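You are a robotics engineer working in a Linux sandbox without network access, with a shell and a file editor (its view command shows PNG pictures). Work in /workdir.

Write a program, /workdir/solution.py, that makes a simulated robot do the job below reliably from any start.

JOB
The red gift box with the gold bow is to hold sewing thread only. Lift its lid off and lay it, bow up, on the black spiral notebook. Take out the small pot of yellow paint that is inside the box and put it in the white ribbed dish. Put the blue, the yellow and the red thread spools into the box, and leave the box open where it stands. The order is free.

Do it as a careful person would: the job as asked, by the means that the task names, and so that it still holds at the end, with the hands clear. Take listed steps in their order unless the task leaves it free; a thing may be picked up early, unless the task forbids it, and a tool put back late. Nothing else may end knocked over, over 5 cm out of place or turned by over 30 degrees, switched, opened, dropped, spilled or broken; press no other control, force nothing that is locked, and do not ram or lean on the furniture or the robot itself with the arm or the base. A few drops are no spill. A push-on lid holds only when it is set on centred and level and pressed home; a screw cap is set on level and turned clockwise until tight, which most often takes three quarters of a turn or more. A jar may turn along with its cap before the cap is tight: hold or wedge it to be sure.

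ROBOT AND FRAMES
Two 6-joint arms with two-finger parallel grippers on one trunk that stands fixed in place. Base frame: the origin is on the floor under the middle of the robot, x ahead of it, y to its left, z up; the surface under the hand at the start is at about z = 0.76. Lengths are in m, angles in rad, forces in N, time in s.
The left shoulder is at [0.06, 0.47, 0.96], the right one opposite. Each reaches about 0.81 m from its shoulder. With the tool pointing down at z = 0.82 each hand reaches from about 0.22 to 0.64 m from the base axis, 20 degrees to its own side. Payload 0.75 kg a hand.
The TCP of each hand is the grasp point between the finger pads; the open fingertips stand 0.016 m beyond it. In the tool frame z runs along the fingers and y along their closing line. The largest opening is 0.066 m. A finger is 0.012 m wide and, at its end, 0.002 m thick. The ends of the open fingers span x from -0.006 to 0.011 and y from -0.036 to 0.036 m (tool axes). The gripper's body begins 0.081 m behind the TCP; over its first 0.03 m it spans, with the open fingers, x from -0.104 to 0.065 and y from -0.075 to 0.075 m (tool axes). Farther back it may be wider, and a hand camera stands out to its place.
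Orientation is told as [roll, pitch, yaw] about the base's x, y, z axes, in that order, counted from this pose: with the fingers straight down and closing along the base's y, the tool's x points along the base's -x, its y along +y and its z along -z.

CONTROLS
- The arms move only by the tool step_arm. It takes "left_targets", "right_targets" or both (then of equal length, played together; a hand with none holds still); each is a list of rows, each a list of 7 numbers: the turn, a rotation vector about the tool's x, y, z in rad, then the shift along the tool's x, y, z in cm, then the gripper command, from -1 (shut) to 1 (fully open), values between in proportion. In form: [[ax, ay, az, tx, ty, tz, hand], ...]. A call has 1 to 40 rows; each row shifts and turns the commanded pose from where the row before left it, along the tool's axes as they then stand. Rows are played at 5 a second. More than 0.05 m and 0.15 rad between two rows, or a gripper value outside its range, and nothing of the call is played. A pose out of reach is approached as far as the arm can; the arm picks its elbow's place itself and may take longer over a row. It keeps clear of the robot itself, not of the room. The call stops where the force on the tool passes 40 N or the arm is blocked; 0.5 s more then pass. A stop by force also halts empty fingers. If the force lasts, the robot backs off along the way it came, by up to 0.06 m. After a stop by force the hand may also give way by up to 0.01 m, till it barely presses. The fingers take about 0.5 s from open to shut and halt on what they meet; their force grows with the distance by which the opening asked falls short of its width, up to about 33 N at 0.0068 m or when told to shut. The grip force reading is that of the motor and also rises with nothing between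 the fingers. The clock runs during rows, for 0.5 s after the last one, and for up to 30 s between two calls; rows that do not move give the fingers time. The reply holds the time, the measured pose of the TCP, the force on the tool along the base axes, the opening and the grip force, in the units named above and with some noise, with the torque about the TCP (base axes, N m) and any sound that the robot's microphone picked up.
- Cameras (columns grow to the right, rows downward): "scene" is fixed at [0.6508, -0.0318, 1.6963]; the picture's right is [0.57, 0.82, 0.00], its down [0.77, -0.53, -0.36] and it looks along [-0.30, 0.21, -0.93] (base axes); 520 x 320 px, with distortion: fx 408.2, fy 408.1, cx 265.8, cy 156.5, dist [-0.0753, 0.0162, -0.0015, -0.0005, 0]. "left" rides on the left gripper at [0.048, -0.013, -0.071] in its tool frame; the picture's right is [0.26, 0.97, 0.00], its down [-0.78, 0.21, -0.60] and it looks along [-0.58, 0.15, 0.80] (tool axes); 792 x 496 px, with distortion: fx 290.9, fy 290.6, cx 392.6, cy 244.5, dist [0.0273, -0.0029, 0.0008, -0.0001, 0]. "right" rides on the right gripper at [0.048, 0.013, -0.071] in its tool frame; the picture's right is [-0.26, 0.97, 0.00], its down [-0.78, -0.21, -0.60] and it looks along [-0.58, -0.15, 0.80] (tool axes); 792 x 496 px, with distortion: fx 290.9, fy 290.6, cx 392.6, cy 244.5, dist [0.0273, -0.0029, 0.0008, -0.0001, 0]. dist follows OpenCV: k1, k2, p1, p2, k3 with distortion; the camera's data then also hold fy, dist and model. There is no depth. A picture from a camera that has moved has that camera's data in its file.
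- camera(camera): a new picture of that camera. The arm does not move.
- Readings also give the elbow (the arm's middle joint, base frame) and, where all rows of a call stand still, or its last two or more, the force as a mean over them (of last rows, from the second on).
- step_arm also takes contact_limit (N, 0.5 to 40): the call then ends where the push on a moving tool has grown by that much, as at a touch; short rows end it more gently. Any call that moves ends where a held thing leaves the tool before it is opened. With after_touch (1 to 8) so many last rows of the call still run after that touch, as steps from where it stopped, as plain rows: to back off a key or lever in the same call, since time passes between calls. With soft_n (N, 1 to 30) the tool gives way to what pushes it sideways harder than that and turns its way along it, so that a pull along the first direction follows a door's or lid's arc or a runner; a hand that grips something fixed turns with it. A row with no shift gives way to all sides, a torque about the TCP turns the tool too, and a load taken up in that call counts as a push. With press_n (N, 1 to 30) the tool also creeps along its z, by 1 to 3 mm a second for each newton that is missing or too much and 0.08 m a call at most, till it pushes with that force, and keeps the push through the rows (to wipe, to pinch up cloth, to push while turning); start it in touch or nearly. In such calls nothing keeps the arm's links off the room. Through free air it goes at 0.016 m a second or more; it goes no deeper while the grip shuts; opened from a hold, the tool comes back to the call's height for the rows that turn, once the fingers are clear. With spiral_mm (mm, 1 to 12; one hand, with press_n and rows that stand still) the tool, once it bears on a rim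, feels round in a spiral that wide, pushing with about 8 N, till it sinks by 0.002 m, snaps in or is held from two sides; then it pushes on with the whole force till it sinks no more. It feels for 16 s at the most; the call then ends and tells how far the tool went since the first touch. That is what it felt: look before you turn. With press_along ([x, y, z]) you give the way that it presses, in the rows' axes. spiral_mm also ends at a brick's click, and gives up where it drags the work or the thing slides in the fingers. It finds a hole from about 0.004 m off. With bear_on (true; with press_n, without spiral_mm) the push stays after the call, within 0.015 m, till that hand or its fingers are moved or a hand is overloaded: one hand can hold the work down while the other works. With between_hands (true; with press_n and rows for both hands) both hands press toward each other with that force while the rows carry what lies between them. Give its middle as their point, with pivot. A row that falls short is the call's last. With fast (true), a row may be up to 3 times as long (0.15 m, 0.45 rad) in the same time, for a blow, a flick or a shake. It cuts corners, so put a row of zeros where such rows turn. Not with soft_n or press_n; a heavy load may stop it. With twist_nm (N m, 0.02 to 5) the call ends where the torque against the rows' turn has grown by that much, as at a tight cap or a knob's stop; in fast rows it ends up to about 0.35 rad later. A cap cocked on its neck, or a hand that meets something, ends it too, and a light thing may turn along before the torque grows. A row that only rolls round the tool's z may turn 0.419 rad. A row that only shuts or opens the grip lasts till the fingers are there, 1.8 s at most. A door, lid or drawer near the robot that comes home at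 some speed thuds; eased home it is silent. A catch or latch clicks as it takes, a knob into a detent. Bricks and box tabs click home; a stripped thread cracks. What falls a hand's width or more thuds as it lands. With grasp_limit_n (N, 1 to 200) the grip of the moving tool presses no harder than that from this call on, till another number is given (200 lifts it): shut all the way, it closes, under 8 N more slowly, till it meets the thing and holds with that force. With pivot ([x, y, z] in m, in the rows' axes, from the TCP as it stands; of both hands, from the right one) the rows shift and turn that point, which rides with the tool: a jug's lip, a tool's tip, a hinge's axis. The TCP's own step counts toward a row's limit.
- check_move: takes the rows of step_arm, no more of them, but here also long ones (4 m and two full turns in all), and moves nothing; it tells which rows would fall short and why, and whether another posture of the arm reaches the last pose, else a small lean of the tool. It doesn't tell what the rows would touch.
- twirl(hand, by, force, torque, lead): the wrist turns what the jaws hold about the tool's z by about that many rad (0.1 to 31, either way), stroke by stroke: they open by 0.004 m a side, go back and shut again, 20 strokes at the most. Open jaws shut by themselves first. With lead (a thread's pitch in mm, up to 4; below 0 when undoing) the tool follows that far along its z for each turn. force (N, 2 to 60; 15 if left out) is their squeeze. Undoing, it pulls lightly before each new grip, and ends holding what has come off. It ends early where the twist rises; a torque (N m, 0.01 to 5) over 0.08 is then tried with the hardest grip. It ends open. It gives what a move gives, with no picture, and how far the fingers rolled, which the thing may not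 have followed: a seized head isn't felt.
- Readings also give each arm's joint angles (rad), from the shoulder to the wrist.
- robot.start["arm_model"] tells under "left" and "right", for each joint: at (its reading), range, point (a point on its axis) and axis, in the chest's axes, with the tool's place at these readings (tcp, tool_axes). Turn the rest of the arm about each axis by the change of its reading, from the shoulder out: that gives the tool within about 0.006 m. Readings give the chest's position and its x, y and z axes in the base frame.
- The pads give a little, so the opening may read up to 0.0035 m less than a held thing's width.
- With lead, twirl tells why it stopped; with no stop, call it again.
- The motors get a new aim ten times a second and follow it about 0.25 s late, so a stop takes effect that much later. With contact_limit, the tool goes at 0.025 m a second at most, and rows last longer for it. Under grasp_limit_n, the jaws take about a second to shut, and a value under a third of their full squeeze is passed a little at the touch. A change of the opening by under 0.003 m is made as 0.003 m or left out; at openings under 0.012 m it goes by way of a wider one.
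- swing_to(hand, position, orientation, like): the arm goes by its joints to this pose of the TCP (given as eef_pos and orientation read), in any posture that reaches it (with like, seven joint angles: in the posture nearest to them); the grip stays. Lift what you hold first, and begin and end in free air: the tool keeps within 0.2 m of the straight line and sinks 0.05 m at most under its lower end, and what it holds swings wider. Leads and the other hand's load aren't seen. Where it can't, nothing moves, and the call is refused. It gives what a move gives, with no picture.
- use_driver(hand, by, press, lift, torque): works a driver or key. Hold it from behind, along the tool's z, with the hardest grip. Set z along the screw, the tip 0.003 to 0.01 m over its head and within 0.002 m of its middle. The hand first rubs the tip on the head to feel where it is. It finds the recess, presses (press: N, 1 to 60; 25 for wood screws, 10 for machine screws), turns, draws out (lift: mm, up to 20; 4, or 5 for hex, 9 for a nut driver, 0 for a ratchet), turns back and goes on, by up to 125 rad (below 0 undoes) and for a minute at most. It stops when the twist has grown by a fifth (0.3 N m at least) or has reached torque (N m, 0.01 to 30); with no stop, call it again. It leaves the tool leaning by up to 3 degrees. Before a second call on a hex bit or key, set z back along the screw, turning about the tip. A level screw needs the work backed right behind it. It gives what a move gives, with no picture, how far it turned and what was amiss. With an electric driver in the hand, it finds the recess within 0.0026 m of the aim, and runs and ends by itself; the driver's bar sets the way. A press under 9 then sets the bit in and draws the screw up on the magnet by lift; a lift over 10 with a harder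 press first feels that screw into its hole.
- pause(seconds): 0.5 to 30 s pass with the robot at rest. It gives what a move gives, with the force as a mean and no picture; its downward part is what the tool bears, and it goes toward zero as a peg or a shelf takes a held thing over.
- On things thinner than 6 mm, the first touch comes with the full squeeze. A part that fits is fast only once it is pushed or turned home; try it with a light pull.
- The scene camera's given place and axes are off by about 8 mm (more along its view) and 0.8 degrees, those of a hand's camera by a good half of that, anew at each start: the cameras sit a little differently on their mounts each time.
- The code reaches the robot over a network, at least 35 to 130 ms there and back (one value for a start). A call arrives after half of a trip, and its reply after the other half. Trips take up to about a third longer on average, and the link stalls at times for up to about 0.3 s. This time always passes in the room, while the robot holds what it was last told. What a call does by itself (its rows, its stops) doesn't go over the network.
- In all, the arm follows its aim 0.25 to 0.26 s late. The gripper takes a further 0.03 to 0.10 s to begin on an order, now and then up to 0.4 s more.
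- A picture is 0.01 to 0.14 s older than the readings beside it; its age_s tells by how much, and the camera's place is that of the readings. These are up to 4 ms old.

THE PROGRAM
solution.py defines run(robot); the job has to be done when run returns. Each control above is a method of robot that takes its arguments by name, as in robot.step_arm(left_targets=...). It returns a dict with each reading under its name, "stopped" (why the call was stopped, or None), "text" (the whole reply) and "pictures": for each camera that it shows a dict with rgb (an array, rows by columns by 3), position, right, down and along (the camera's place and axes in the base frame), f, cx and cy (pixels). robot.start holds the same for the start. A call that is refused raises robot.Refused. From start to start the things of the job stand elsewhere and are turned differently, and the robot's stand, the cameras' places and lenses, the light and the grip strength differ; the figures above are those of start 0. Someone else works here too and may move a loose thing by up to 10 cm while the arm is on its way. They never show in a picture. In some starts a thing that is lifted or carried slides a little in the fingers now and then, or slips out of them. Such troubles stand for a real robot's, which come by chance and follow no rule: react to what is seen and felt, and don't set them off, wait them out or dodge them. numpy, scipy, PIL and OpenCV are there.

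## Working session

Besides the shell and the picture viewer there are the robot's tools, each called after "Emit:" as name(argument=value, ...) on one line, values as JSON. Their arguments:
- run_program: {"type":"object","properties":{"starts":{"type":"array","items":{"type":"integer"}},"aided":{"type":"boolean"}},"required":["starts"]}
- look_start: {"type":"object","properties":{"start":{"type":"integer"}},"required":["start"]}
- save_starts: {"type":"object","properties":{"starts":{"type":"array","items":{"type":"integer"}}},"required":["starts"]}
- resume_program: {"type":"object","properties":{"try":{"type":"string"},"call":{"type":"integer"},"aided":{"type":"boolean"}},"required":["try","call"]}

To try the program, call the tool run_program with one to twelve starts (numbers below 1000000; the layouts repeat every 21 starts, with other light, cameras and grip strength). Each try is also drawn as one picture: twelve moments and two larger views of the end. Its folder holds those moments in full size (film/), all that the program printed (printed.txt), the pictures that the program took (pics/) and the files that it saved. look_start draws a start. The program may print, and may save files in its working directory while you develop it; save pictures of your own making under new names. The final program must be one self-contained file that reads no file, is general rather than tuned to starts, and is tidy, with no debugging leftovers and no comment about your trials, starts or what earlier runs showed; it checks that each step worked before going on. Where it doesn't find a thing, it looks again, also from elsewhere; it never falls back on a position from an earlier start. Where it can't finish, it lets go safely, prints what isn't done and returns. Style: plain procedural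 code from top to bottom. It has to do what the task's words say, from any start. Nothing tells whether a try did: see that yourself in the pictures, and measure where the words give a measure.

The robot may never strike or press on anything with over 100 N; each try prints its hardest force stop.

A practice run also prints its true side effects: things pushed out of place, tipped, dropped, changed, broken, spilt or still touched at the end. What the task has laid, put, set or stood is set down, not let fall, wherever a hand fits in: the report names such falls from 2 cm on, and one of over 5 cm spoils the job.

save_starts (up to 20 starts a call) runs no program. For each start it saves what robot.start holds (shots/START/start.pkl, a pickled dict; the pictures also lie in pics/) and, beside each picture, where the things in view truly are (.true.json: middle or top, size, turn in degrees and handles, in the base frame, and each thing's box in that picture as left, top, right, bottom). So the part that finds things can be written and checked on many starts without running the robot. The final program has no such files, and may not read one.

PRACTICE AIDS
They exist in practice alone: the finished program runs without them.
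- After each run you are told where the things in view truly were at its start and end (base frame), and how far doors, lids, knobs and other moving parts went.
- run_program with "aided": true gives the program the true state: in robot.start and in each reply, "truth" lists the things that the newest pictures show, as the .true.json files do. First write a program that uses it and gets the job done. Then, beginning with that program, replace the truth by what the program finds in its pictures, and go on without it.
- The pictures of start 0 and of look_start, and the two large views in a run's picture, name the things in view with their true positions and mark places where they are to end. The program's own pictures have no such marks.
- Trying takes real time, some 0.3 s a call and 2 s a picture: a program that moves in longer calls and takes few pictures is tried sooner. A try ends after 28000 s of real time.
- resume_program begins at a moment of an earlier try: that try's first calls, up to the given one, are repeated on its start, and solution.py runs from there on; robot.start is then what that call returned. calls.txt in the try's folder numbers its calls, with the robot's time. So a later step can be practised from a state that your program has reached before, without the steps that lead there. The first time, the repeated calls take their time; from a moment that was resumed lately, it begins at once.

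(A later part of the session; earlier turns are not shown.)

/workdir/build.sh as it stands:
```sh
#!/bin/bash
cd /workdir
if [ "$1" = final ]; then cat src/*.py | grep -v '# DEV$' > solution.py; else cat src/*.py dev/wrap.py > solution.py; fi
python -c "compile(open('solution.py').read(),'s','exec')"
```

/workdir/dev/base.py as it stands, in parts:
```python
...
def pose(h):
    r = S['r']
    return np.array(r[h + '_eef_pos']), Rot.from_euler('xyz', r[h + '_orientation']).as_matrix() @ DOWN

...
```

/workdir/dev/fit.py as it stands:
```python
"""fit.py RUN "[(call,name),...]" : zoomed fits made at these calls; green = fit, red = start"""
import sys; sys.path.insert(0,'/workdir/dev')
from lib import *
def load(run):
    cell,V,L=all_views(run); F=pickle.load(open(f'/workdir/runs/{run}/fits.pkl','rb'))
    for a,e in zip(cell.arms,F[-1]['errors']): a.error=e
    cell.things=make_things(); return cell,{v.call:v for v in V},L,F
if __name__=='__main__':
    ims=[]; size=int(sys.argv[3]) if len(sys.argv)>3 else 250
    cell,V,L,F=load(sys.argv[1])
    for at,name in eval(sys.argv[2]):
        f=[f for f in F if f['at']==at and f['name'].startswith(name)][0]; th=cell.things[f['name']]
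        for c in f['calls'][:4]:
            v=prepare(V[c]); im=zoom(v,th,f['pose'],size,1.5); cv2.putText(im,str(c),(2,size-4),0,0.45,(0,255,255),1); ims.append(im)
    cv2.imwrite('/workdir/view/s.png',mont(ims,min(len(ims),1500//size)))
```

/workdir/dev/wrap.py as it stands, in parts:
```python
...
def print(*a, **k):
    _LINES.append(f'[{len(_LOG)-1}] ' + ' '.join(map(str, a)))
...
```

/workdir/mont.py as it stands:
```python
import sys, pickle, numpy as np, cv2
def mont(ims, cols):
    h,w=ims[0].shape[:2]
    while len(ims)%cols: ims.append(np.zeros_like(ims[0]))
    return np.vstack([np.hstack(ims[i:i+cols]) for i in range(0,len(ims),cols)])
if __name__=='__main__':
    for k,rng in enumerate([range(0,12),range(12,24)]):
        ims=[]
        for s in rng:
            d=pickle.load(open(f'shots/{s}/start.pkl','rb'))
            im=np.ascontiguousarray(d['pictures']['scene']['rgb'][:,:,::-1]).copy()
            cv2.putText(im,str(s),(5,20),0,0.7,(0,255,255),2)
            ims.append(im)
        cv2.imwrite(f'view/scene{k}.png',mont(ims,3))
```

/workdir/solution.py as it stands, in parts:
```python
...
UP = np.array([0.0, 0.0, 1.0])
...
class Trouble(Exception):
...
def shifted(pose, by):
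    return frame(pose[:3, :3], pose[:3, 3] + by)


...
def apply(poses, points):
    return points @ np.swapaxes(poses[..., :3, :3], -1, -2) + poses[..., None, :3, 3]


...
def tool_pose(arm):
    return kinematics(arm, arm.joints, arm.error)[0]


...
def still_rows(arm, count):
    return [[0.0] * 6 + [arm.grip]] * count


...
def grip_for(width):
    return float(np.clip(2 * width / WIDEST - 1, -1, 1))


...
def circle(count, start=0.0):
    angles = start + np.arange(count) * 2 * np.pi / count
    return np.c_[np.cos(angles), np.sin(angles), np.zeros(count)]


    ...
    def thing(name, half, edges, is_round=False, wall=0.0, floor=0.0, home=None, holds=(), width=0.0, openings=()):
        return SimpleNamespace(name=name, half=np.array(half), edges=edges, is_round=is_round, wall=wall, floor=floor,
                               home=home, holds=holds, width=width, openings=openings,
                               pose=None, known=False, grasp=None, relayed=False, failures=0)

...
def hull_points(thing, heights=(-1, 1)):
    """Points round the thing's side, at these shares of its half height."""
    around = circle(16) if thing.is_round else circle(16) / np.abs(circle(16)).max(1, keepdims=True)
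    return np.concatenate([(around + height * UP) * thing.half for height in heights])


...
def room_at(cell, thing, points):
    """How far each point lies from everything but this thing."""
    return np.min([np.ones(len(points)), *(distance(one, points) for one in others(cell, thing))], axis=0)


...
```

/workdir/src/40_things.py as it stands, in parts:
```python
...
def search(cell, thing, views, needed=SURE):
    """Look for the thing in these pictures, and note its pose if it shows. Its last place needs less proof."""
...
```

Emit:
run_program(starts=[13,14,15,16,18,20,21,30,33,38,40], aided=true)

```text
start 13: the program ran to its end; ended at 726 s after 468 calls; force stops 0; side effects: none; picture: runs/013_start13/film.png
truly, at the start (base frame, m): box lid middle [0.5, 0.1, 0.857], turned -90.0 degrees; sketchbook middle [0.453, 0.265, 0.766], turned -95.0 degrees; bead dish top [0.55, -0.04, 0.768], turned -90.0 degrees; thread spool middle [0.349, -0.136, 0.781], turned -161.0 degrees; thread spool middle [0.485, -0.226, 0.781], turned -137.0 degrees; thread spool middle [0.301, 0.089, 0.781], turned 179.0 degrees; spare gift box middle [0.5, 0.1, 0.808], turned -90.0 degrees; moss bag middle [0.339, -0.25, 0.77]; bead dish middle [0.55, -0.04, 0.783], turned -90.0 degrees; display base middle [0.55, -0.135, 0.766], turned -90.0 degrees
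truly, at the end (base frame, m): box lid middle [0.454, 0.27, 0.799], turned -7.0 degrees; sketchbook middle [0.453, 0.265, 0.766], turned -95.0 degrees; yellow paint pot middle [0.55, -0.04, 0.789], turned -121.0 degrees; bead dish top [0.55, -0.04, 0.768], turned -90.0 degrees; thread spool middle [0.501, 0.127, 0.785], turned 177.0 degrees; spare box top [0.5, 0.101, 0.764], turned -91.0 degrees; thread spool middle [0.501, 0.087, 0.785], turned -143.0 degrees; thread spool middle [0.54, 0.099, 0.785], turned -128.0 degrees; moss bag middle [0.339, -0.25, 0.77]; silicone finger cap middle [0.548, 0.408, 0.767], turned 161.0 degrees; silicone finger cap middle [0.6, 0.423, 0.767], turned -137.0 degrees; paint rag middle [0.608, -0.367, 0.761], its own corners [[0.498, -0.274, 0.761], [0.513, -0.471, 0.761], [0.711, -0.457, 0.761], [0.696, -0.26, 0.761]], 100% lying open
truly, parts that move: doll head turns from 0 (shut) to 90 (open) degrees: 0 at the start, 0 to 0 on the way, 0 at the end; glue gun trigger turns from 0 (shut) to 17 (open) degrees: -0 at the start, -0 to -0 on the way, -0 at the end; glue gun switch slides from 0 (shut) to 8 (open) mm: 8 at the start, 8 to 8 on the way, 8 at the end; glue gun stand turns from 70 (shut) to 0 (open) degrees: 0 at the start, 0 to 0 on the way, 0 at the end; doll right arm turns from 0 (shut) to 60 (open) degrees: -0 at the start, -0 to -0 on the way, -0 at the end

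start 14: the program ran to its end; ended at 612 s after 407 calls; force stops 0; side effects: none; picture: runs/013_start14/film.png
truly, at the start (base frame, m): box lid middle [0.5, 0.1, 0.857], turned -90.0 degrees; sketchbook middle [0.5, 0.29, 0.766], turned -90.0 degrees; bead dish top [0.55, -0.04, 0.768], turned -90.0 degrees; thread spool middle [0.358, -0.129, 0.781], turned 71.0 degrees; thread spool middle [0.436, -0.166, 0.781], turned -121.0 degrees; thread spool middle [0.289, 0.0, 0.781], turned -96.0 degrees; moss bag middle [0.339, -0.25, 0.77]; display base middle [0.55, -0.135, 0.766], turned -90.0 degrees; spare gift box middle [0.5, 0.1, 0.808], turned -90.0 degrees; bead dish middle [0.55, -0.04, 0.783], turned -90.0 degrees
truly, at the end (base frame, m): box lid middle [0.502, 0.291, 0.799], turned -2.0 degrees; sketchbook middle [0.5, 0.29, 0.766], turned -90.0 degrees; yellow paint pot middle [0.549, -0.042, 0.789], turned -141.0 degrees; bead dish top [0.55, -0.04, 0.768], turned -90.0 degrees; thread spool middle [0.52, 0.106, 0.785], turned 116.0 degrees; spare box top [0.5, 0.101, 0.764], turned -91.0 degrees; thread spool middle [0.481, 0.106, 0.785], turned -81.0 degrees; thread spool middle [0.497, 0.068, 0.785], turned -122.0 degrees; moss bag middle [0.339, -0.25, 0.77]; silicone finger cap middle [0.548, 0.408, 0.767], turned 161.0 degrees; silicone finger cap middle [0.6, 0.423, 0.767], turned -137.0 degrees; paint rag middle [0.608, -0.367, 0.761], its own corners [[0.498, -0.274, 0.761], [0.513, -0.471, 0.761], [0.711, -0.457, 0.761], [0.696, -0.26, 0.761]], 100% lying open; spare gift box middle [0.5, 0.101, 0.808], turned -91.0 degrees
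truly, parts that move: doll head turns from 0 (shut) to 90 (open) degrees: 0 at the start, 0 to 0 on the way, 0 at the end; doll right arm turns from 0 (shut) to 60 (open) degrees: -0 at the start, -0 to -0 on the way, -0 at the end; glue gun trigger turns from 0 (shut) to 17 (open) degrees: -0 at the start, -0 to -0 on the way, -0 at the end; glue gun switch slides from 0 (shut) to 8 (open) mm: 8 at the start, 8 to 8 on the way, 8 at the end; loaded glue stick slides from 0 (shut) to 110 (open) mm: 0 at the start, 0 to 0 on the way, 0 at the end; glue gun stand turns from 70 (shut) to 0 (open) degrees: 0 at the start, 0 to 0 on the way, 0 at the end

start 15: the program ran to its end; ended at 547 s after 365 calls; force stops 0; side effects: none; picture: runs/013_start15/film.png
truly, at the start (base frame, m): box lid middle [0.5, 0.1, 0.857], turned -90.0 degrees; sketchbook middle [0.384, 0.35, 0.766], turned 153.0 degrees; bead dish top [0.55, -0.04, 0.768], turned -90.0 degrees; thread spool middle [0.325, -0.05, 0.781], turned -141.0 degrees; thread spool middle [0.398, -0.112, 0.781], turned 77.0 degrees; thread spool middle [0.348, 0.027, 0.781], turned 75.0 degrees; moss bag middle [0.339, -0.25, 0.77]; spare gift box middle [0.5, 0.1, 0.808], turned -90.0 degrees; bead dish middle [0.55, -0.04, 0.783], turned -90.0 degrees; display base middle [0.55, -0.135, 0.766], turned -90.0 degrees
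truly, at the end (base frame, m): box lid middle [0.38, 0.341, 0.799], turned -28.0 degrees; sketchbook middle [0.384, 0.35, 0.766], turned 153.0 degrees; yellow paint pot middle [0.551, -0.041, 0.789], turned -113.0 degrees; bead dish top [0.55, -0.04, 0.768], turned -90.0 degrees; thread spool middle [0.506, 0.098, 0.785], turned -82.0 degrees; spare box top [0.5, 0.1, 0.764], turned -91.0 degrees; thread spool middle [0.501, 0.13, 0.785], turned 66.0 degrees; thread spool middle [0.54, 0.101, 0.785], turned 129.0 degrees; moss bag middle [0.339, -0.25, 0.77]; silicone finger cap middle [0.548, 0.407, 0.767], turned 161.0 degrees; silicone finger cap middle [0.6, 0.423, 0.767], turned -137.0 degrees; paint rag middle [0.608, -0.367, 0.761], its own corners [[0.498, -0.274, 0.761], [0.513, -0.471, 0.761], [0.711, -0.457, 0.761], [0.696, -0.26, 0.761]], 100% lying open; spare gift box middle [0.5, 0.1, 0.808], turned -91.0 degrees
truly, parts that move: doll head turns from 0 (shut) to 90 (open) degrees: 0 at the start, 0 to 0 on the way, 0 at the end; doll right arm turns from 0 (shut) to 60 (open) degrees: -0 at the start, -0 to -0 on the way, -0 at the end; glue gun trigger turns from 0 (shut) to 17 (open) degrees: -0 at the start, -0 to -0 on the way, -0 at the end; glue gun switch slides from 0 (shut) to 8 (open) mm: 8 at the start, 8 to 8 on the way, 8 at the end; loaded glue stick slides from 0 (shut) to 110 (open) mm: 0 at the start, 0 to 0 on the way, 0 at the end

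start 16: the program ran to its end; ended at 494 s after 324 calls; force stops 0; side effects: none; picture: runs/013_start16/film.png
truly, at the start (base frame, m): box lid middle [0.5, 0.1, 0.857], turned -90.0 degrees; sketchbook middle [0.437, 0.276, 0.766], turned -98.0 degrees; bead dish top [0.55, -0.04, 0.768], turned -90.0 degrees; thread spool middle [0.325, -0.062, 0.781], turned 20.0 degrees; thread spool middle [0.414, -0.036, 0.781], turned 23.0 degrees; thread spool middle [0.308, -0.012, 0.781], turned 94.0 degrees; moss bag middle [0.339, -0.25, 0.77]; spare gift box middle [0.5, 0.1, 0.808], turned -90.0 degrees; bead dish middle [0.55, -0.04, 0.783], turned -90.0 degrees; display base middle [0.55, -0.135, 0.766], turned -90.0 degrees
truly, at the end (base frame, m): box lid middle [0.438, 0.274, 0.799], turned -9.0 degrees; sketchbook middle [0.437, 0.276, 0.766], turned -98.0 degrees; yellow paint pot middle [0.549, -0.041, 0.789], turned -132.0 degrees; bead dish top [0.55, -0.04, 0.768], turned -90.0 degrees; thread spool middle [0.526, 0.097, 0.785], turned 83.0 degrees; spare box top [0.5, 0.1, 0.764], turned -91.0 degrees; thread spool middle [0.501, 0.059, 0.785], turned 7.0 degrees; thread spool middle [0.508, 0.131, 0.785], turned 67.0 degrees; moss bag middle [0.339, -0.25, 0.77]; silicone finger cap middle [0.548, 0.408, 0.767], turned 161.0 degrees; silicone finger cap middle [0.6, 0.423, 0.767], turned -137.0 degrees; paint rag middle [0.608, -0.367, 0.761], its own corners [[0.498, -0.274, 0.761], [0.513, -0.471, 0.761], [0.711, -0.457, 0.761], [0.696, -0.26, 0.761]], 100% lying open
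truly, parts that move: doll head turns from 0 (shut) to 90 (open) degrees: 0 at the start, 0 to 0 on the way, 0 at the end; doll right arm turns from 0 (shut) to 60 (open) degrees: -0 at the start, -0 to -0 on the way, -0 at the end; glue gun trigger turns from 0 (shut) to 17 (open) degrees: -0 at the start, -0 to -0 on the way, -0 at the end; glue gun switch slides from 0 (shut) to 8 (open) mm: 8 at the start, 8 to 8 on the way, 8 at the end; loaded glue stick slides from 0 (shut) to 110 (open) mm: 0 at the start, 0 to 0 on the way, 0 at the end; glue gun stand turns from 70 (shut) to 0 (open) degrees: 0 at the start, 0 to 0 on the way, 0 at the end

start 18: the program ran to its end; ended at 602 s after 403 calls; force stops 0; side effects: none; picture: runs/013_start18/film.png
truly, at the start (base frame, m): box lid middle [0.5, 0.1, 0.857], turned -90.0 degrees; sketchbook middle [0.5, 0.29, 0.766], turned -90.0 degrees; bead dish top [0.55, -0.04, 0.768], turned -90.0 degrees; thread spool middle [0.467, -0.019, 0.781], turned 23.0 degrees; thread spool middle [0.344, -0.072, 0.781], turned -114.0 degrees; thread spool middle [0.359, -0.134, 0.781], turned -16.0 degrees; spare gift box middle [0.5, 0.1, 0.808], turned -90.0 degrees; moss bag middle [0.339, -0.25, 0.77]; bead dish middle [0.55, -0.04, 0.783], turned -90.0 degrees; display base middle [0.55, -0.135, 0.766], turned -90.0 degrees; silicone finger cap middle [0.548, 0.408, 0.767], turned 161.0 degrees
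truly, at the end (base frame, m): box lid middle [0.5, 0.289, 0.799], turned 0.0 degrees; sketchbook middle [0.5, 0.29, 0.766], turned -90.0 degrees; yellow paint pot middle [0.552, -0.04, 0.789], turned -126.0 degrees; bead dish top [0.55, -0.04, 0.768], turned -90.0 degrees; thread spool middle [0.501, 0.11, 0.785], turned -18.0 degrees; spare box top [0.501, 0.1, 0.764], turned -91.0 degrees; thread spool middle [0.53, 0.099, 0.785], turned -50.0 degrees; thread spool middle [0.499, 0.06, 0.785], turned -52.0 degrees; moss bag middle [0.339, -0.25, 0.77]; silicone finger cap middle [0.548, 0.408, 0.767], turned 161.0 degrees; silicone finger cap middle [0.6, 0.423, 0.767], turned -137.0 degrees; paint rag middle [0.608, -0.367, 0.761], its own corners [[0.498, -0.274, 0.761], [0.513, -0.471, 0.761], [0.711, -0.457, 0.761], [0.696, -0.26, 0.761]], 100% lying open
truly, parts that move: doll head turns from 0 (shut) to 90 (open) degrees: 0 at the start, 0 to 0 on the way, 0 at the end; glue gun trigger turns from 0 (shut) to 17 (open) degrees: -0 at the start, -0 to -0 on the way, -0 at the end; glue gun switch slides from 0 (shut) to 8 (open) mm: 8 at the start, 8 to 8 on the way, 8 at the end; glue gun stand turns from 70 (shut) to 0 (open) degrees: 0 at the start, 0 to 0 on the way, 0 at the end

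start 20: the program ran to its end; ended at 618 s after 410 calls; force stops 0; side effects: none; picture: runs/013_start20/film.png
truly, at the start (base frame, m): box lid middle [0.5, 0.1, 0.857], turned -90.0 degrees; sketchbook middle [0.417, 0.348, 0.766], turned -174.0 degrees; bead dish top [0.561, -0.024, 0.768], turned -177.0 degrees; thread spool middle [0.427, -0.181, 0.781], turned 119.0 degrees; thread spool middle [0.419, -0.121, 0.781], turned 66.0 degrees; thread spool middle [0.286, 0.084, 0.781], turned -6.0 degrees; moss bag middle [0.339, -0.25, 0.77]; spare gift box middle [0.5, 0.1, 0.808], turned -90.0 degrees; display base middle [0.55, -0.135, 0.766], turned -90.0 degrees; bead dish middle [0.561, -0.024, 0.783], turned -177.0 degrees
truly, at the end (base frame, m): box lid middle [0.409, 0.352, 0.799], turned 4.0 degrees; sketchbook middle [0.417, 0.348, 0.766], turned -174.0 degrees; yellow paint pot middle [0.559, -0.024, 0.789], turned -111.0 degrees; bead dish top [0.561, -0.024, 0.768], turned -177.0 degrees; thread spool middle [0.527, 0.1, 0.785], turned 158.0 degrees; spare box top [0.498, 0.1, 0.764], turned -91.0 degrees; thread spool middle [0.49, 0.1, 0.785], turned 105.0 degrees; thread spool middle [0.502, 0.066, 0.785], turned -37.0 degrees; moss bag middle [0.339, -0.25, 0.77]; silicone finger cap middle [0.548, 0.408, 0.767], turned 161.0 degrees; silicone finger cap middle [0.6, 0.423, 0.767], turned -137.0 degrees; spare gift box middle [0.498, 0.1, 0.808], turned -91.0 degrees; paint rag middle [0.608, -0.367, 0.761], its own corners [[0.498, -0.274, 0.761], [0.513, -0.471, 0.761], [0.711, -0.457, 0.761], [0.696, -0.26, 0.761]], 100% lying open
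truly, parts that move: doll head turns from 0 (shut) to 90 (open) degrees: 0 at the start, 0 to 0 on the way, 0 at the end; glue gun trigger turns from 0 (shut) to 17 (open) degrees: -0 at the start, -0 to -0 on the way, -0 at the end; glue gun switch slides from 0 (shut) to 8 (open) mm: 8 at the start, 8 to 8 on the way, 8 at the end; loaded glue stick slides from 0 (shut) to 110 (open) mm: 0 at the start, 0 to 0 on the way, 0 at the end; glue gun stand turns from 70 (shut) to 0 (open) degrees: 0 at the start, 0 to 0 on the way, 0 at the end

start 21: the program ran to its end; ended at 555 s after 371 calls; force stops 0; side effects: none; picture: runs/013_start21/film.png
truly, at the start (base frame, m): box lid middle [0.5, 0.1, 0.857], turned -90.0 degrees; sketchbook middle [0.5, 0.29, 0.766], turned -90.0 degrees; bead dish top [0.55, -0.04, 0.768], turned -90.0 degrees; thread spool middle [0.403, -0.119, 0.781], turned 126.0 degrees; thread spool middle [0.412, -0.024, 0.781], turned 156.0 degrees; thread spool middle [0.381, 0.127, 0.781], turned -36.0 degrees; moss bag middle [0.339, -0.25, 0.77]; spare gift box middle [0.5, 0.1, 0.808], turned -90.0 degrees; bead dish middle [0.55, -0.04, 0.783], turned -90.0 degrees; display base middle [0.55, -0.135, 0.766], turned -90.0 degrees; silicone finger cap middle [0.548, 0.407, 0.767], turned 161.0 degrees; silicone finger cap middle [0.6, 0.423, 0.767], turned -137.0 degrees
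truly, at the end (base frame, m): box lid middle [0.5, 0.299, 0.799], turned -1.0 degrees; sketchbook middle [0.5, 0.29, 0.766], turned -90.0 degrees; yellow paint pot middle [0.548, -0.038, 0.789], turned -124.0 degrees; bead dish top [0.55, -0.04, 0.768], turned -90.0 degrees; thread spool middle [0.501, 0.116, 0.785], turned 99.0 degrees; spare box top [0.5, 0.1, 0.764], turned -91.0 degrees; thread spool middle [0.532, 0.1, 0.785], turned -125.0 degrees; thread spool middle [0.468, 0.1, 0.785], turned -32.0 degrees; moss bag middle [0.339, -0.25, 0.77]; silicone finger cap middle [0.548, 0.407, 0.767], turned 161.0 degrees; silicone finger cap middle [0.6, 0.423, 0.767], turned -137.0 degrees; paint rag middle [0.608, -0.367, 0.761], its own corners [[0.498, -0.274, 0.761], [0.513, -0.471, 0.761], [0.711, -0.457, 0.761], [0.696, -0.26, 0.761]], 100% lying open
truly, parts that move: doll head turns from 0 (shut) to 90 (open) degrees: 0 at the start, 0 to 0 on the way, 0 at the end; glue gun trigger turns from 0 (shut) to 17 (open) degrees: -0 at the start, -0 to -0 on the way, -0 at the end; glue gun switch slides from 0 (shut) to 8 (open) mm: 8 at the start, 8 to 8 on the way, 8 at the end; glue gun stand turns from 70 (shut) to 0 (open) degrees: 0 at the start, 0 to 0 on the way, 0 at the end

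start 30: the program ran to its end; ended at 637 s after 406 calls; force stops 0; side effects: none; picture: runs/013_start30/film.png
truly, at the start (base frame, m): box lid middle [0.5, 0.1, 0.857], turned -90.0 degrees; sketchbook middle [0.375, 0.326, 0.766], turned 106.0 degrees; bead dish top [0.55, -0.04, 0.768], turned -90.0 degrees; thread spool middle [0.405, -0.158, 0.781], turned 149.0 degrees; thread spool middle [0.309, -0.082, 0.781], turned -148.0 degrees; thread spool middle [0.467, -0.109, 0.781], turned 141.0 degrees; moss bag middle [0.339, -0.25, 0.77]; spare gift box middle [0.5, 0.1, 0.808], turned -90.0 degrees; bead dish middle [0.55, -0.04, 0.783], turned -90.0 degrees; display base middle [0.55, -0.135, 0.766], turned -90.0 degrees; silicone finger cap middle [0.548, 0.407, 0.767], turned 161.0 degrees; silicone finger cap middle [0.6, 0.423, 0.767], turned -137.0 degrees
truly, at the end (base frame, m): box lid middle [0.374, 0.335, 0.799], turned 15.0 degrees; sketchbook middle [0.375, 0.326, 0.766], turned 106.0 degrees; yellow paint pot middle [0.551, -0.037, 0.789], turned -166.0 degrees; bead dish top [0.55, -0.04, 0.768], turned -90.0 degrees; thread spool middle [0.502, 0.122, 0.785], turned 112.0 degrees; spare box top [0.5, 0.099, 0.764], turned -92.0 degrees; thread spool middle [0.539, 0.097, 0.785], turned -85.0 degrees; thread spool middle [0.467, 0.097, 0.785], turned -169.0 degrees; moss bag middle [0.339, -0.25, 0.77]; silicone finger cap middle [0.548, 0.407, 0.767], turned 161.0 degrees; silicone finger cap middle [0.6, 0.423, 0.767], turned -137.0 degrees; paint rag middle [0.608, -0.367, 0.761], its own corners [[0.498, -0.274, 0.761], [0.513, -0.471, 0.761], [0.711, -0.457, 0.761], [0.696, -0.26, 0.761]], 100%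 lying open
truly, parts that move: doll head turns from 0 (shut) to 90 (open) degrees: 0 at the start, 0 to 0 on the way, 0 at the end; glue gun trigger turns from 0 (shut) to 17 (open) degrees: -0 at the start, -0 to -0 on the way, -0 at the end; glue gun switch slides from 0 (shut) to 8 (open) mm: 8 at the start, 8 to 8 on the way, 8 at the end; glue gun stand turns from 70 (shut) to 0 (open) degrees: 0 at the start, 0 to 0 on the way, 0 at the end; doll right arm turns from 0 (shut) to 60 (open) degrees: -0 at the start, -0 to -0 on the way, -0 at the end

start 33: the program ran to its end; ended at 562 s after 361 calls; force stops 0; side effects: none; picture: runs/013_start33/film.png
truly, at the start (base frame, m): box lid middle [0.5, 0.1, 0.857], turned -90.0 degrees; sketchbook middle [0.547, 0.283, 0.766], turned -86.0 degrees; bead dish top [0.55, -0.04, 0.768], turned -90.0 degrees; thread spool middle [0.435, -0.017, 0.781], turned -34.0 degrees; thread spool middle [0.516, -0.24, 0.781], turned 17.0 degrees; thread spool middle [0.376, 0.057, 0.781], turned 67.0 degrees; spare gift box middle [0.5, 0.1, 0.808], turned -90.0 degrees; moss bag middle [0.339, -0.25, 0.77]; bead dish middle [0.55, -0.04, 0.783], turned -90.0 degrees; display base middle [0.55, -0.135, 0.766], turned -90.0 degrees; silicone finger cap middle [0.548, 0.408, 0.767], turned 161.0 degrees
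truly, at the end (base frame, m): box lid middle [0.547, 0.289, 0.799], turned 4.0 degrees; sketchbook middle [0.547, 0.283, 0.766], turned -86.0 degrees; bead dish top [0.55, -0.04, 0.768], turned -90.0 degrees; thread spool middle [0.531, 0.101, 0.785], turned 46.0 degrees; spare box top [0.499, 0.101, 0.764], turned -90.0 degrees; thread spool middle [0.493, 0.103, 0.785], turned 113.0 degrees; thread spool middle [0.506, 0.132, 0.785], turned -13.0 degrees; moss bag middle [0.339, -0.25, 0.77]; silicone finger cap middle [0.548, 0.408, 0.767], turned 161.0 degrees; silicone finger cap middle [0.6, 0.423, 0.767], turned -137.0 degrees; paint rag middle [0.608, -0.367, 0.761], its own corners [[0.498, -0.274, 0.761], [0.513, -0.471, 0.761], [0.711, -0.457, 0.761], [0.696, -0.26, 0.761]], 100% lying open
truly, parts that move: doll head turns from 0 (shut) to 90 (open) degrees: 0 at the start, 0 to 0 on the way, 0 at the end; glue gun trigger turns from 0 (shut) to 17 (open) degrees: -0 at the start, -0 to -0 on the way, -0 at the end; glue gun stand turns from 70 (shut) to 0 (open) degrees: 0 at the start, 0 to 0 on the way, 0 at the end

start 38: the program ran to its end; ended at 485 s after 318 calls; force stops 0; side effects: none; picture: runs/013_start38/film.png
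truly, at the start (base frame, m): box lid middle [0.5, 0.1, 0.857], turned -90.0 degrees; sketchbook middle [0.44, 0.277, 0.766], turned -78.0 degrees; bead dish top [0.631, 0.066, 0.768], turned 103.0 degrees; thread spool middle [0.326, 0.018, 0.781], turned -120.0 degrees; thread spool middle [0.44, -0.039, 0.781], turned 48.0 degrees; thread spool middle [0.329, 0.078, 0.781], turned 86.0 degrees; spare gift box middle [0.5, 0.1, 0.808], turned -90.0 degrees; moss bag middle [0.339, -0.25, 0.77]; silicone finger cap middle [0.548, 0.408, 0.767], turned 161.0 degrees; display base middle [0.55, -0.135, 0.766], turned -90.0 degrees; silicone finger cap middle [0.6, 0.423, 0.767], turned -137.0 degrees; bead dish middle [0.631, 0.066, 0.783], turned 103.0 degrees; silicone finger cap middle [0.63, 0.501, 0.767], turned -161.0 degrees
truly, at the end (base frame, m): box lid middle [0.443, 0.278, 0.799], turned 11.0 degrees; sketchbook middle [0.44, 0.277, 0.766], turned -78.0 degrees; yellow paint pot middle [0.633, 0.064, 0.789], turned -17.0 degrees; bead dish top [0.631, 0.066, 0.768], turned 103.0 degrees; thread spool middle [0.491, 0.092, 0.785], turned -154.0 degrees; spare box top [0.491, 0.102, 0.764], turned -96.0 degrees; thread spool middle [0.532, 0.1, 0.785], turned 108.0 degrees; thread spool middle [0.46, 0.106, 0.785], turned 135.0 degrees; moss bag middle [0.339, -0.25, 0.77]; silicone finger cap middle [0.548, 0.408, 0.767], turned 161.0 degrees; silicone finger cap middle [0.6, 0.423, 0.767], turned -137.0 degrees; spare gift box middle [0.491, 0.102, 0.808], turned -96.0 degrees; paint rag middle [0.608, -0.367, 0.761], its own corners [[0.498, -0.274, 0.761], [0.513, -0.471, 0.761], [0.711, -0.457, 0.761], [0.696, -0.26, 0.761]], 100% lying open
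truly, parts that move: doll head turns from 0 (shut) to 90 (open) degrees: 0 at the start, 0 to 0 on the way, 0 at the end; doll right arm turns from 0 (shut) to 60 (open) degrees: -0 at the start, -0 to -0 on the way, -0 at the end; glue gun trigger turns from 0 (shut) to 17 (open) degrees: -0 at the start, -0 to -0 on the way, -0 at the end; glue gun stand turns from 70 (shut) to 0 (open) degrees: 0 at the start, 0 to 0 on the way, 0 at the end; glue gun switch slides from 0 (shut) to 8 (open) mm: 8 at the start, 8 to 8 on the way, 8 at the end

start 40: the program ran to its end; ended at 500 s after 317 calls; force stops 0; side effects: none; picture: runs/013_start40/film.png
truly, at the start (base frame, m): box lid middle [0.5, 0.1, 0.857], turned -90.0 degrees; sketchbook middle [0.473, 0.282, 0.766], turned -88.0 degrees; bead dish top [0.42, -0.053, 0.768], turned -86.0 degrees; thread spool middle [0.393, 0.089, 0.781], turned -80.0 degrees; thread spool middle [0.342, -0.168, 0.781], turned 86.0 degrees; thread spool middle [0.292, 0.045, 0.781], turned -60.0 degrees; spare gift box middle [0.5, 0.1, 0.808], turned -90.0 degrees; bead dish middle [0.42, -0.053, 0.783], turned -86.0 degrees; moss bag middle [0.339, -0.25, 0.77]; silicone finger cap middle [0.548, 0.407, 0.767], turned 161.0 degrees; silicone finger cap middle [0.6, 0.423, 0.767], turned -137.0 degrees; display base middle [0.55, -0.135, 0.766], turned -90.0 degrees
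truly, at the end (base frame, m): box lid middle [0.473, 0.282, 0.799], turned 2.0 degrees; sketchbook middle [0.473, 0.282, 0.766], turned -88.0 degrees; yellow paint pot middle [0.421, -0.053, 0.789], turned -56.0 degrees; bead dish top [0.42, -0.053, 0.768], turned -86.0 degrees; thread spool middle [0.514, 0.1, 0.785], turned -80.0 degrees; spare box top [0.5, 0.1, 0.764], turned -90.0 degrees; thread spool middle [0.477, 0.102, 0.785], turned 161.0 degrees; thread spool middle [0.499, 0.06, 0.785], turned -90.0 degrees; moss bag middle [0.339, -0.25, 0.77]; silicone finger cap middle [0.548, 0.407, 0.767], turned 161.0 degrees; silicone finger cap middle [0.6, 0.423, 0.767], turned -137.0 degrees; yellow paint pot lid middle [0.421, -0.053, 0.809], turned -56.0 degrees; paint rag middle [0.608, -0.367, 0.761], its own corners [[0.498, -0.274, 0.761], [0.513, -0.471, 0.761], [0.711, -0.457, 0.761], [0.696, -0.26, 0.761]], 100% lying open
truly, parts that move: doll head turns from 0 (shut) to 90 (open) degrees: 0 at the start, 0 to 0 on the way, 0 at the end; glue gun stand turns from 70 (shut) to 0 (open) degrees: 0 at the start, 0 to 0 on the way, 0 at the end; loaded glue stick slides from 0 (shut) to 110 (open) mm: 0 at the start, 0 to 0 on the way, 0 at the end; glue gun trigger turns from 0 (shut) to 17 (open) degrees: -0 at the start, -0 to -0 on the way, -0 at the end
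```

```bash
cd /workdir; python dev/sum.py runs/013_*; grep "search pot" runs/013_start33/notes.txt | tail -2
```

```text
013_start13 legs 8 | grasp xy 1.4 z -1.1..1.4 | place xy 2.1 z -0.9..3.5 | glance (0.38, 'pot') | search (0.38, 'notebook')
     load 133 pot [ 1. -0. -1.] rot -0 0.47 0.38
013_start14 legs 8 | grasp xy 4.6 z -2.6..1.0 | place xy 2.9 z -0.0..3.9 | glance (0.44, 'pot') | search (0.54, 'notebook')
     load 54 lid [0. 0. 2.] rot -0 0.35 0.38
013_start15 legs 7 | grasp xy 1.8 z -1.1..0.7 | place xy 2.3 z -0.1..2.8 | glance (0.52, 'pot') | search (0.63, 'notebook')
013_start16 legs 6 | grasp xy 2.1 z -2.4..1.2 | place xy 1.2 z 0.6..2.8 | glance (0.48, 'pot') | search (0.49, 'notebook')
013_start18 legs 8 | grasp xy 3.1 z -3.6..1.4 | place xy 2.1 z -1.2..3.0 | glance (0.44, 'pot') | search (0.52, 'yellow spool')
     load 53 lid [ 0.1 -1.5  2. ] rot 2 0.32 0.34
013_start20 legs 8 | grasp xy 2.8 z -2.4..3.0 | place xy 2.1 z -0.5..2.9 | glance (0.48, 'pot') | search (0.6, 'notebook')
013_start21 legs 7 | grasp xy 1.7 z -2.5..1.2 | place xy 2.1 z 0.4..2.6 | glance (0.51, 'pot') | search (0.48, 'notebook')
     load 54 lid [ 2.  -1.5 -4. ] rot 0 0.34 0.4
013_start30 legs 8 | grasp xy 2.0 z -1.6..1.4 | place xy 2.0 z 0.0..5.1 | glance (0.5, 'pot') | search (0.43, 'notebook')
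     load 53 lid [-2.1  1.5 -1. ] rot -2 0.37 0.39
013_start33 legs 7 | grasp xy 1.9 z -0.5..1.4 | place xy 2.5 z 0.7..4.3 | glance (0.39, 'pot') | search (0.51, 'notebook')
013_start38 legs 6 | grasp xy 1.4 z -0.8..3.6 | place xy 3.1 z -0.5..4.9 | glance (0.51, 'dish') | search (0.47, 'notebook')
013_start40 legs 6 | grasp xy 1.2 z -0.6..1.5 | place xy 1.8 z 0.3..2.6 | glance (0.64, 'blue spool') | search (0.53, 'notebook')
[167]  . search pot 1 3 [ 0.5499 -0.0424  0.7902] tilt 0 sure 0.76
[354]  . search pot 1 3 [ 0.55   -0.0426  0.7902] tilt 0 sure 0.75
```

```bash
cd /workdir; cat dev/slide.py; python dev/slide.py runs/013_start13 runs/013_start30 2>&1 | tail -50
```

```text
import sys; sys.path.insert(0,'/workdir/dev')
from fit import *
TN={'lid':'box lid','pot':'yellow paint pot'}
def gauge(V,F):
    d=[]
    for name,tn in (('dish','bead dish'),):
        f=[f for f in F if f['name']==name and len(f['calls'])==14]
        t=[t for c in f[0]['calls'] for t in V[c].truth or [] if t['name']==tn and 'centre' in t][0]
        best=min(f,key=lambda f:np.linalg.norm(f['pose'][:3,3]-t['centre'])); d.append(best['pose'][:3,3]-t['centre'])
    return np.mean(d,0)*[1,1,0]
if __name__=='__main__':
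  for run in sys.argv[1:]:
    cell,V,L,F=load(run); g=gauge(V,F); print(run,g)
    for f in F:
        if not f['held']: continue
        v=V[f['calls'][0]]; tool=kinematics(v.arm,v.joints,v.arm.error)[0]; tn=TN.get(f['name'],'thread spool')
        ts=[t for t in v.truth or [] if t['name']==tn and 'centre' in t]
        if not ts: print(f['at'],f['name'],'no truth'); continue
        t=min(ts,key=lambda t:np.linalg.norm(np.array(t['centre'])-tool[:3,3])); c=np.array(t['centre'])+g
        if f['name']=='lid': c[2]-=0.0115
        if f['name']=='pot': c[2]+=0.0015
        loc=lambda p:np.round(1000*tool[:3,:3].T@(p-tool[:3,3]),1)
        cap=[u for u in v.truth if u['name']=='yellow paint pot lid']
        print(f['at'],f['name'][:6],v.arm.name[0],'true',loc(c),'assumed',loc(f['start'][:3,3]),'fit',loc(f['pose'][:3,3]),'tilt %.0f->%.0f'%(np.degrees(tilt_of(f['start'])),np.degrees(tilt_of(f['pose']))),{k:x for k,x in t.items() if k in('tilt','tilted','up')}, np.round(1000*(np.array(cap[0]['centre'])-t['centre'])) if cap and f['name']=='pot' else '')
Traceback (most recent call last):
  File "/workdir/dev/slide.py", line 13, in <module>
    cell,V,L,F=load(run); g=gauge(V,F); print(run,g)
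               ~~~~^^^^^
  File "/workdir/dev/fit.py", line 5, in load
    cell,V,L=all_views(run); F=pickle.load(open(f'/workdir/runs/{run}/fits.pkl','rb'))
             ~~~~~~~~~^^^^^
  File "/workdir/dev/lib.py", line 29, in all_views
    L=load_log(run); robot=Replay(L)
  File "/workdir/dev/lib.py", line 7, in load_log
    L=pickle.load(open(f'/workdir/runs/{run}/log.pkl','rb'))
                  ~~~~^^^^^^^^^^^^^^^^^^^^^^^^^^^^^^^^^^^^^
FileNotFoundError: [Errno 2] No such file or directory: '/workdir/runs/runs/013_start13/log.pkl'
```

```bash
cd /workdir; cat dev/lib.py | head -50; cat > dev/moved.py <<'EOF'
"""did anything move during the survey / without being touched"""
import sys,pickle,numpy as np,glob,os
for run in sys.argv[1:]:
    L=pickle.load(open(run+'/log.pkl','rb')); first={}; out=[]
    for i,(n,a,r) in enumerate(L[:44]):
        for t in r.get('truth') or []:
            if 'centre' not in t: continue
            c=np.array(t['centre']); ps=first.setdefault(t['name'],[])
            if not any(np.linalg.norm(c-p)<0.004 for p in ps): ps.append(c)
    print(os.path.basename(run),{k:len(v) for k,v in first.items() if len(v)>1})
EOF
python dev/moved.py runs/01[23]_* 2>&1 | cut -c1-220
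```

```text
import sys, glob, os, pickle, re
sys.path.insert(0,'/workdir')
from mont import mont
for _f in sorted(glob.glob('/workdir/src/*.py')): exec(compile(open(_f).read(), _f, 'exec'))
np.set_printoptions(suppress=True, linewidth=200, precision=4)
def load_log(run):
    L=pickle.load(open(f'/workdir/runs/{run}/log.pkl','rb'))
    files=sorted(glob.glob(f'/workdir/runs/{run}/pics/*.png'),key=lambda f:int(os.path.basename(f).split('_')[0]))
    files=[f for f in files if not os.path.basename(f).startswith('000_')]
    k=0
    for name,args,d in L:
        if name=='camera':
            for c,p in d['pictures'].items():
                assert files[k].endswith(c+'.png'); p['file']=files[k]; k+=1
    return L
class End(BaseException): pass
class Replay:
    class Refused(Exception): pass
    def __init__(s,L): s.L=L; s.i=0; s.start=L[0][2]
    def __getattr__(s,name):
        def f(**kw):
            s.i+=1
            if s.i>=len(s.L) or s.L[s.i][0]!=name: raise End(f'diverged at {s.i}: wanted {name}')
            d=s.L[s.i][2]
            for p in d['pictures'].values(): p['rgb']=cv2.imread(p['file'])[:,:,::-1]
            return d
        return f
def all_views(run):
    L=load_log(run); robot=Replay(L)
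    cell=SimpleNamespace(robot=robot, arms=[make_arm(robot.start, n) for n in ('left', 'right')], random=np.random.default_rng(0))
    take_readings(cell,robot.start); V=[]
    for i,(name,args,d) in enumerate(L):
        if name=='camera':
            robot.i=i-1; v=take_view(cell,cell.arms[args['camera']=='right']); v.call=i; v.truth=d.get('truth'); v.all_joints=[a.joints for a in cell.arms]; V.append(v)
        elif 'left_eef_pos' in d: take_readings(cell,d)
    return cell,V,L
def pix(v,T,X):
    Y=apply(np.linalg.inv(T),X); return (Y@v.lens.T)[...,:2]/Y[...,2:]
def calibrated(run,n=14):
    cell,V,L=all_views(run); f=f'/workdir/dev/cal_{run}.pkl'
    if os.path.exists(f):
        for a,e in zip(cell.arms,pickle.load(open(f,'rb'))): a.error=e
    else:
        calibrate(cell,V[:n]); pickle.dump([a.error for a in cell.arms],open(f,'wb'))
    cell.things=make_things()
    for v in V: prepare(v)
    return cell,V,L
def true_pose(t,name):
    c=np.array(t['centre'],float)
    if name=='lid': c[2]-=0.0115
012_start1 {'thread spool': 3, 'silicone finger cap': 3, 'glue trimming': 3}
012_start10 {'thread spool': 3, 'silicone finger cap': 3, 'spare glue stick': 2, 'glue trimming': 3}
012_start11 {'thread spool': 3, 'silicone finger cap': 3, 'spare glue stick': 2, 'glue trimming': 3}
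012_start2 {'thread spool': 3, 'silicone finger cap': 3, 'glue trimming': 3, 'spare glue stick': 2}
012_start3 {'thread spool': 3, 'silicone finger cap': 3, 'glue trimming': 2}
012_start4 {'thread spool': 3, 'silicone finger cap': 3, 'spare glue stick': 2, 'glue trimming': 3}
012_start5 {'thread spool': 3, 'silicone finger cap': 3, 'spare glue stick': 2, 'glue trimming': 3}
012_start6 {'thread spool': 3, 'silicone finger cap': 3, 'glue trimming': 3, 'spare glue stick': 2}
012_start7 {'thread spool': 3, 'silicone finger cap': 3, 'spare glue stick': 2, 'glue trimming': 3}
012_start8 {'thread spool': 3, 'silicone finger cap': 3, 'spare glue stick': 2, 'glue trimming': 3}
013_start13 {'thread spool': 3, 'silicone finger cap': 3, 'spare glue stick': 2, 'glue trimming': 3}
013_start14 {'thread spool': 3, 'silicone finger cap': 3, 'spare glue stick': 2, 'glue trimming': 3}
013_start15 {'thread spool': 3, 'silicone finger cap': 3, 'spare glue stick': 2, 'glue trimming': 3}
013_start16 {'thread spool': 3, 'silicone finger cap': 3, 'spare glue stick': 2, 'glue trimming': 3}
013_start18 {'thread spool': 3, 'silicone finger cap': 3, 'glue trimming': 3, 'spare glue stick': 2}
013_start20 {'thread spool': 3, 'silicone finger cap': 3, 'glue trimming': 3, 'spare glue stick': 2}
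013_start21 {'thread spool': 3, 'silicone finger cap': 3, 'spare glue stick': 2, 'glue trimming': 3}
013_start30 {'thread spool': 3, 'silicone finger cap': 3, 'spare glue stick': 2, 'glue trimming': 3}
013_start33 {'thread spool': 3, 'silicone finger cap': 3, 'glue trimming': 3, 'spare glue stick': 2}
013_start38 {'thread spool': 3, 'silicone finger cap': 3, 'spare glue stick': 2, 'glue trimming': 3}
013_start40 {'thread spool': 3, 'silicone finger cap': 3, 'spare glue stick': 2, 'glue trimming': 3}
```

```bash
cd /workdir; for r in runs/013_*; do python dev/slide.py $(basename $r) 2>&1 | python -c "
import sys,re,numpy as np
for l in sys.stdin:
    m=re.search(r'true \[(.*?)\] assumed \[(.*?)\] fit \[(.*?)\]',l)
    if not m:
        if '_start' in l: print(l.split()[0])
        continue
    t,a,f=[np.array(x.split(),float) for x in m.groups()]
    if np.linalg.norm(t-a)>6: print('  ',l.strip()[:170])
"; done
```

```text
013_start13
013_start14
013_start15
013_start16
013_start18
013_start20
013_start21
013_start30
013_start33
013_start38
013_start40
```

```bash
cd /workdir; cat > dev/sl.sh <<'EOF'
for r in "$@"; do python /workdir/dev/slide.py $(basename $r) 2>&1 | python -c "
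import sys,re,numpy as np
for l in sys.stdin:
    m=re.search(r'true \[(.*?)\] assumed \[(.*?)\] fit \[(.*?)\]',l)
    if not m:
        if '_start' in l: print(l.split()[0],end=' ')
        continue
    t,a,f=[np.array(x.split(),float) for x in m.groups()]
    if np.linalg.norm(t-a)>5: print('\n  ',l.strip()[:170])
"; done
EOF
bash dev/sl.sh runs/011_* runs/012_*
```

```text
011_start0 
   101 pot l true [ 1.3 -0.8 13.2] assumed [3.2 0.2 8.5] fit [ 3.8  0.2 11.8] tilt 1->7 {'tilt': 2} [-1.  1. 20.]
011_start1 011_start17 
   95 pot l true [-3.  -1.6 23.8] assumed [-1.6  0.9  6.5] fit [ 0.   0.6 17.7] tilt 0->4 {'tilt': 10} [ 3.  1. 20.]

   101 pot l true [-0.4 -1.6 22.8] assumed [ 0.   0.6 17.7] fit [-1.8  0.6 23.4] tilt 1->1 {'tilt': 8} [ 2.  2. 20.]

   187 blue s l true [2.3 2.9 9.8] assumed [-0.1  0.7 17.7] fit [-0.6  1.6 17.3] tilt 6->6 {'tilt': 8}

   189 blue s l true [-0.1  1.2 10.2] assumed [-0.1  0.7 17.7] fit [1.9 0.6 9.5] tilt 5->7 {'tilt': 4}

   277 red sp l true [ 1.7  0.2 10.7] assumed [ 2.4  0.2 16.6] fit [ 2.8 -0.4 11.6] tilt 0->3 {'tilt': 1}

   283 red sp l true [ 2.3 -1.4  8.4] assumed [ 2.4 -0.  13.3] fit [ 3.5 -1.   9.2] tilt 0->2 {'tilt': 4}

   289 red sp l true [ 6.  -2.9  7.8] assumed [ 6.8 -0.8  1.7] fit [ 6.5 -0.3  5.9] tilt 8->9 {'tilt': 8}

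   293 red sp l true [ 6.2 -2.5  8. ] assumed [ 6.9 -0.9  2.8] fit [ 7.9 -0.6  3.7] tilt 8->8 {'tilt': 6}

   337 red sp l true [4.6 2.5 8.7] assumed [ 2.6  0.8 15.1] fit [ 3.4  1.  13.5] tilt 1->2 {'tilt': 3}
011_start3 
   137 pot r true [10.2  1.7 30.4] assumed [ 7.9 -0.8 22.7] fit [11.9  0.1 27. ] tilt 0->0 {'tilt': 2} [ 1. -1. 20.]
011_start5 011_start9 
   100 pot l true [ 3.1 -1.7  7.3] assumed [ 1.8  0.3 12.7] fit [2.9 0.9 9.2] tilt 6->7 {'tilt': 5} [ 1. -2. 20.]

   234 blue s l true [ 0.8  0.3 10.9] assumed [ 5.5 -0.6  2.6] fit [ 4.6 -0.   9.1] tilt 2->8 {'tilt': 10}

   238 blue s l true [ 1.1 -2.2 12.1] assumed [ 4.6 -0.   9.1] fit [ 0.5 -0.3 14.2] tilt 3->1 {'tilt': 1}

   284 blue s l true [ 4.1 -2.6  6.4] assumed [ 0.2 -0.3 14.5] fit [ 2.3 -1.1  6.7] tilt 6->8 {'tilt': 10}

   288 blue s l true [ 1.6 -3.3  7.4] assumed [ 4.5 -1.8  1. ] fit [ 4.5 -2.6  0.8] tilt 6->6 {'tilt': 3}

   331 blue s l true [ 1.8 -1.4 11.9] assumed [-0.8  0.7 19.2] fit [-0.3  0.5 18.6] tilt 5->5 {'tilt': 6}

   375 yellow l true [ 4.  -2.   5.7] assumed [ 0.3 -0.  10.6] fit [-2.1 -0.3 10.1] tilt 2->5 {'tilt': 9}

   415 red sp r true [ 6.3 -0.4 10. ] assumed [6.9 0.6 1.8] fit [7.3 0.5 4.8] tilt 1->1 {'tilt': 4}

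   461 red sp l true [ 2.6 -0.2  5.4] assumed [ 1.2  0.1 16.3] fit [3.9 0.4 6.2] tilt 5->3 {'tilt': 4}
012_start1 012_start10 012_start11 012_start2 
   52 lid l true [14.  -1.2 30.5] assumed [ 9.1  1.7 31.7] fit [ 9.6  1.9 32.6] tilt 2->3 {'tilt': 3}

   143 pot r true [11.8 -2.8 20.7] assumed [ 7.9  0.3 21.7] fit [ 8.   0.2 20.5] tilt 0->1 {'tilt': 0} [ 0.  0. 20.]
012_start3 
   280 yellow r true [0.7 2.6 8.1] assumed [ 5.3 -0.8 13.1] fit [ 4.  -0.2  9.5] tilt 0->3 {'tilt': 5}
012_start4 012_start5 
   52 lid l true [11.2 -3.5 36.3] assumed [ 7.7  0.2 33.5] fit [ 7.9 -0.1 36.7] tilt 2->4 {'tilt': 3}

   97 pot l true [ 0.3 -5.  25.3] assumed [2. 1. 9.] fit [ 2.4 -0.  14.9] tilt 0->8 {'tilt': 9} [ 1.  3. 20.]

   103 pot l true [-1.4 -4.5 24.3] assumed [2. 1. 9.] fit [ 2.2  0.2 15.7] tilt 1->7 {'tilt': 9} [ 2.  2. 19.]
012_start6 012_start7 
   97 pot l true [ 0.6 -0.3 21. ] assumed [ 1.9  2.3 11.7] fit [ 0.8  2.4 16.4] tilt 0->9 {'tilt': 4} [-1.  1. 20.]

   103 pot l true [-3.1 -0.9 20.4] assumed [ 0.8  2.4 16.4] fit [-0.1  1.5 25.7] tilt 1->2 {'tilt': 4} [-1.  2. 20.]

   143 pot r true [15.9 -2.9 18.9] assumed [12.5  0.5 22.6] fit [11.8  0.2 21.4] tilt 0->1 {'tilt': 0} [ 0.  0. 20.]

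   320 red sp l true [ 0.1 -1.5  7.5] assumed [ 3.3  0.2 11.1] fit [ 2.8 -0.   8.1] tilt 1->1 {'tilt': 4}
012_start8 
```

```bash
cd /workdir; cat > dev/trouble.py <<'EOF'


# ================= made-up troubles (development only) =================
import zlib as _zlib
_PLAN = {}
def _setup(robot):
    rng = np.random.default_rng(_zlib.crc32(np.ascontiguousarray(robot.start['pictures']['scene']['rgb']).tobytes()))
    _PLAN['rng'] = rng
    _PLAN['drop'] = dict(_DROPS(rng)); _PLAN['shift'] = dict(_SHIFTS(rng))
    print('PLAN', _PLAN['drop'], _PLAN['shift'])
_play = play
def play(cell, arm, rows):
    th = arm.held
    if th and th.name in _PLAN['drop'] and len(rows) > 6 and tool_pose(arm)[2, 3] > 0.83:
        ways = np.cumsum(np.array(rows)[:, 3:6] @ tool_pose(arm)[:3, :3].T, 0)
        if np.hypot(*ways[-1, :2]) > 8:
            share = _PLAN['drop'].pop(th.name); k = min(max(1, int(share * (len(rows) - 3))), len(rows) - 3)
            opened = [r[:6] + [grip_for(arm.width + 0.012)] for r in rows[k:k + 3]]
            _play(cell, arm, rows[:k] + opened + still_rows(arm, 3))
            print('MADE-UP DROP', th.name, np.round(tool_pose(arm)[:3, 3], 3))
            return 'the held thing left the tool'
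    return _play(cell, arm, rows)
_fetch = fetch
def fetch(cell, thing):
    for one in (thing, thing.home):
        if one.name in _PLAN['shift'] and not (one.name == 'box' and thing.name == 'lid'):
            size = _PLAN['shift'].pop(one.name)
            for _ in range(200):
                by = size * circle(1, _PLAN['rng'].uniform(0, 7))[0]; pose = shifted(one.pose, by)
                if room_at(cell, one, apply(pose, hull_points(one))).min() > 0.005 and 0.25 < pose[0, 3] < 0.58:
                    one.pose = pose; print('MADE-UP SHIFT', one.name, np.round(by, 3)); break
    _fetch(cell, thing)
_run2 = run
def run(robot):
    _setup(robot); _run2(robot)
EOF
cat > dev/mk.sh <<'EOF'
#!/bin/bash
# mk.sh "drops expr" "shifts expr"
cd /workdir; ./build.sh; cat dev/trouble.py >> solution.py
echo "_DROPS = lambda rng: $1" >> solution.py; echo "_SHIFTS = lambda rng: $2" >> solution.py
EOF
chmod +x dev/mk.sh; cp solution.py dev/solution_013.py
dev/mk.sh "{n: round(rng.uniform(0.2,0.9),2) for n in ['pot','blue spool','red spool']+['lid']*int(rng.random()<0.5)}" "{}"; tail -3 solution.py
```

```text
    _setup(robot); _run2(robot)
_DROPS = lambda rng: {n: round(rng.uniform(0.2,0.9),2) for n in ['pot','blue spool','red spool']+['lid']*int(rng.random()<0.5)}
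_SHIFTS = lambda rng: {}
```

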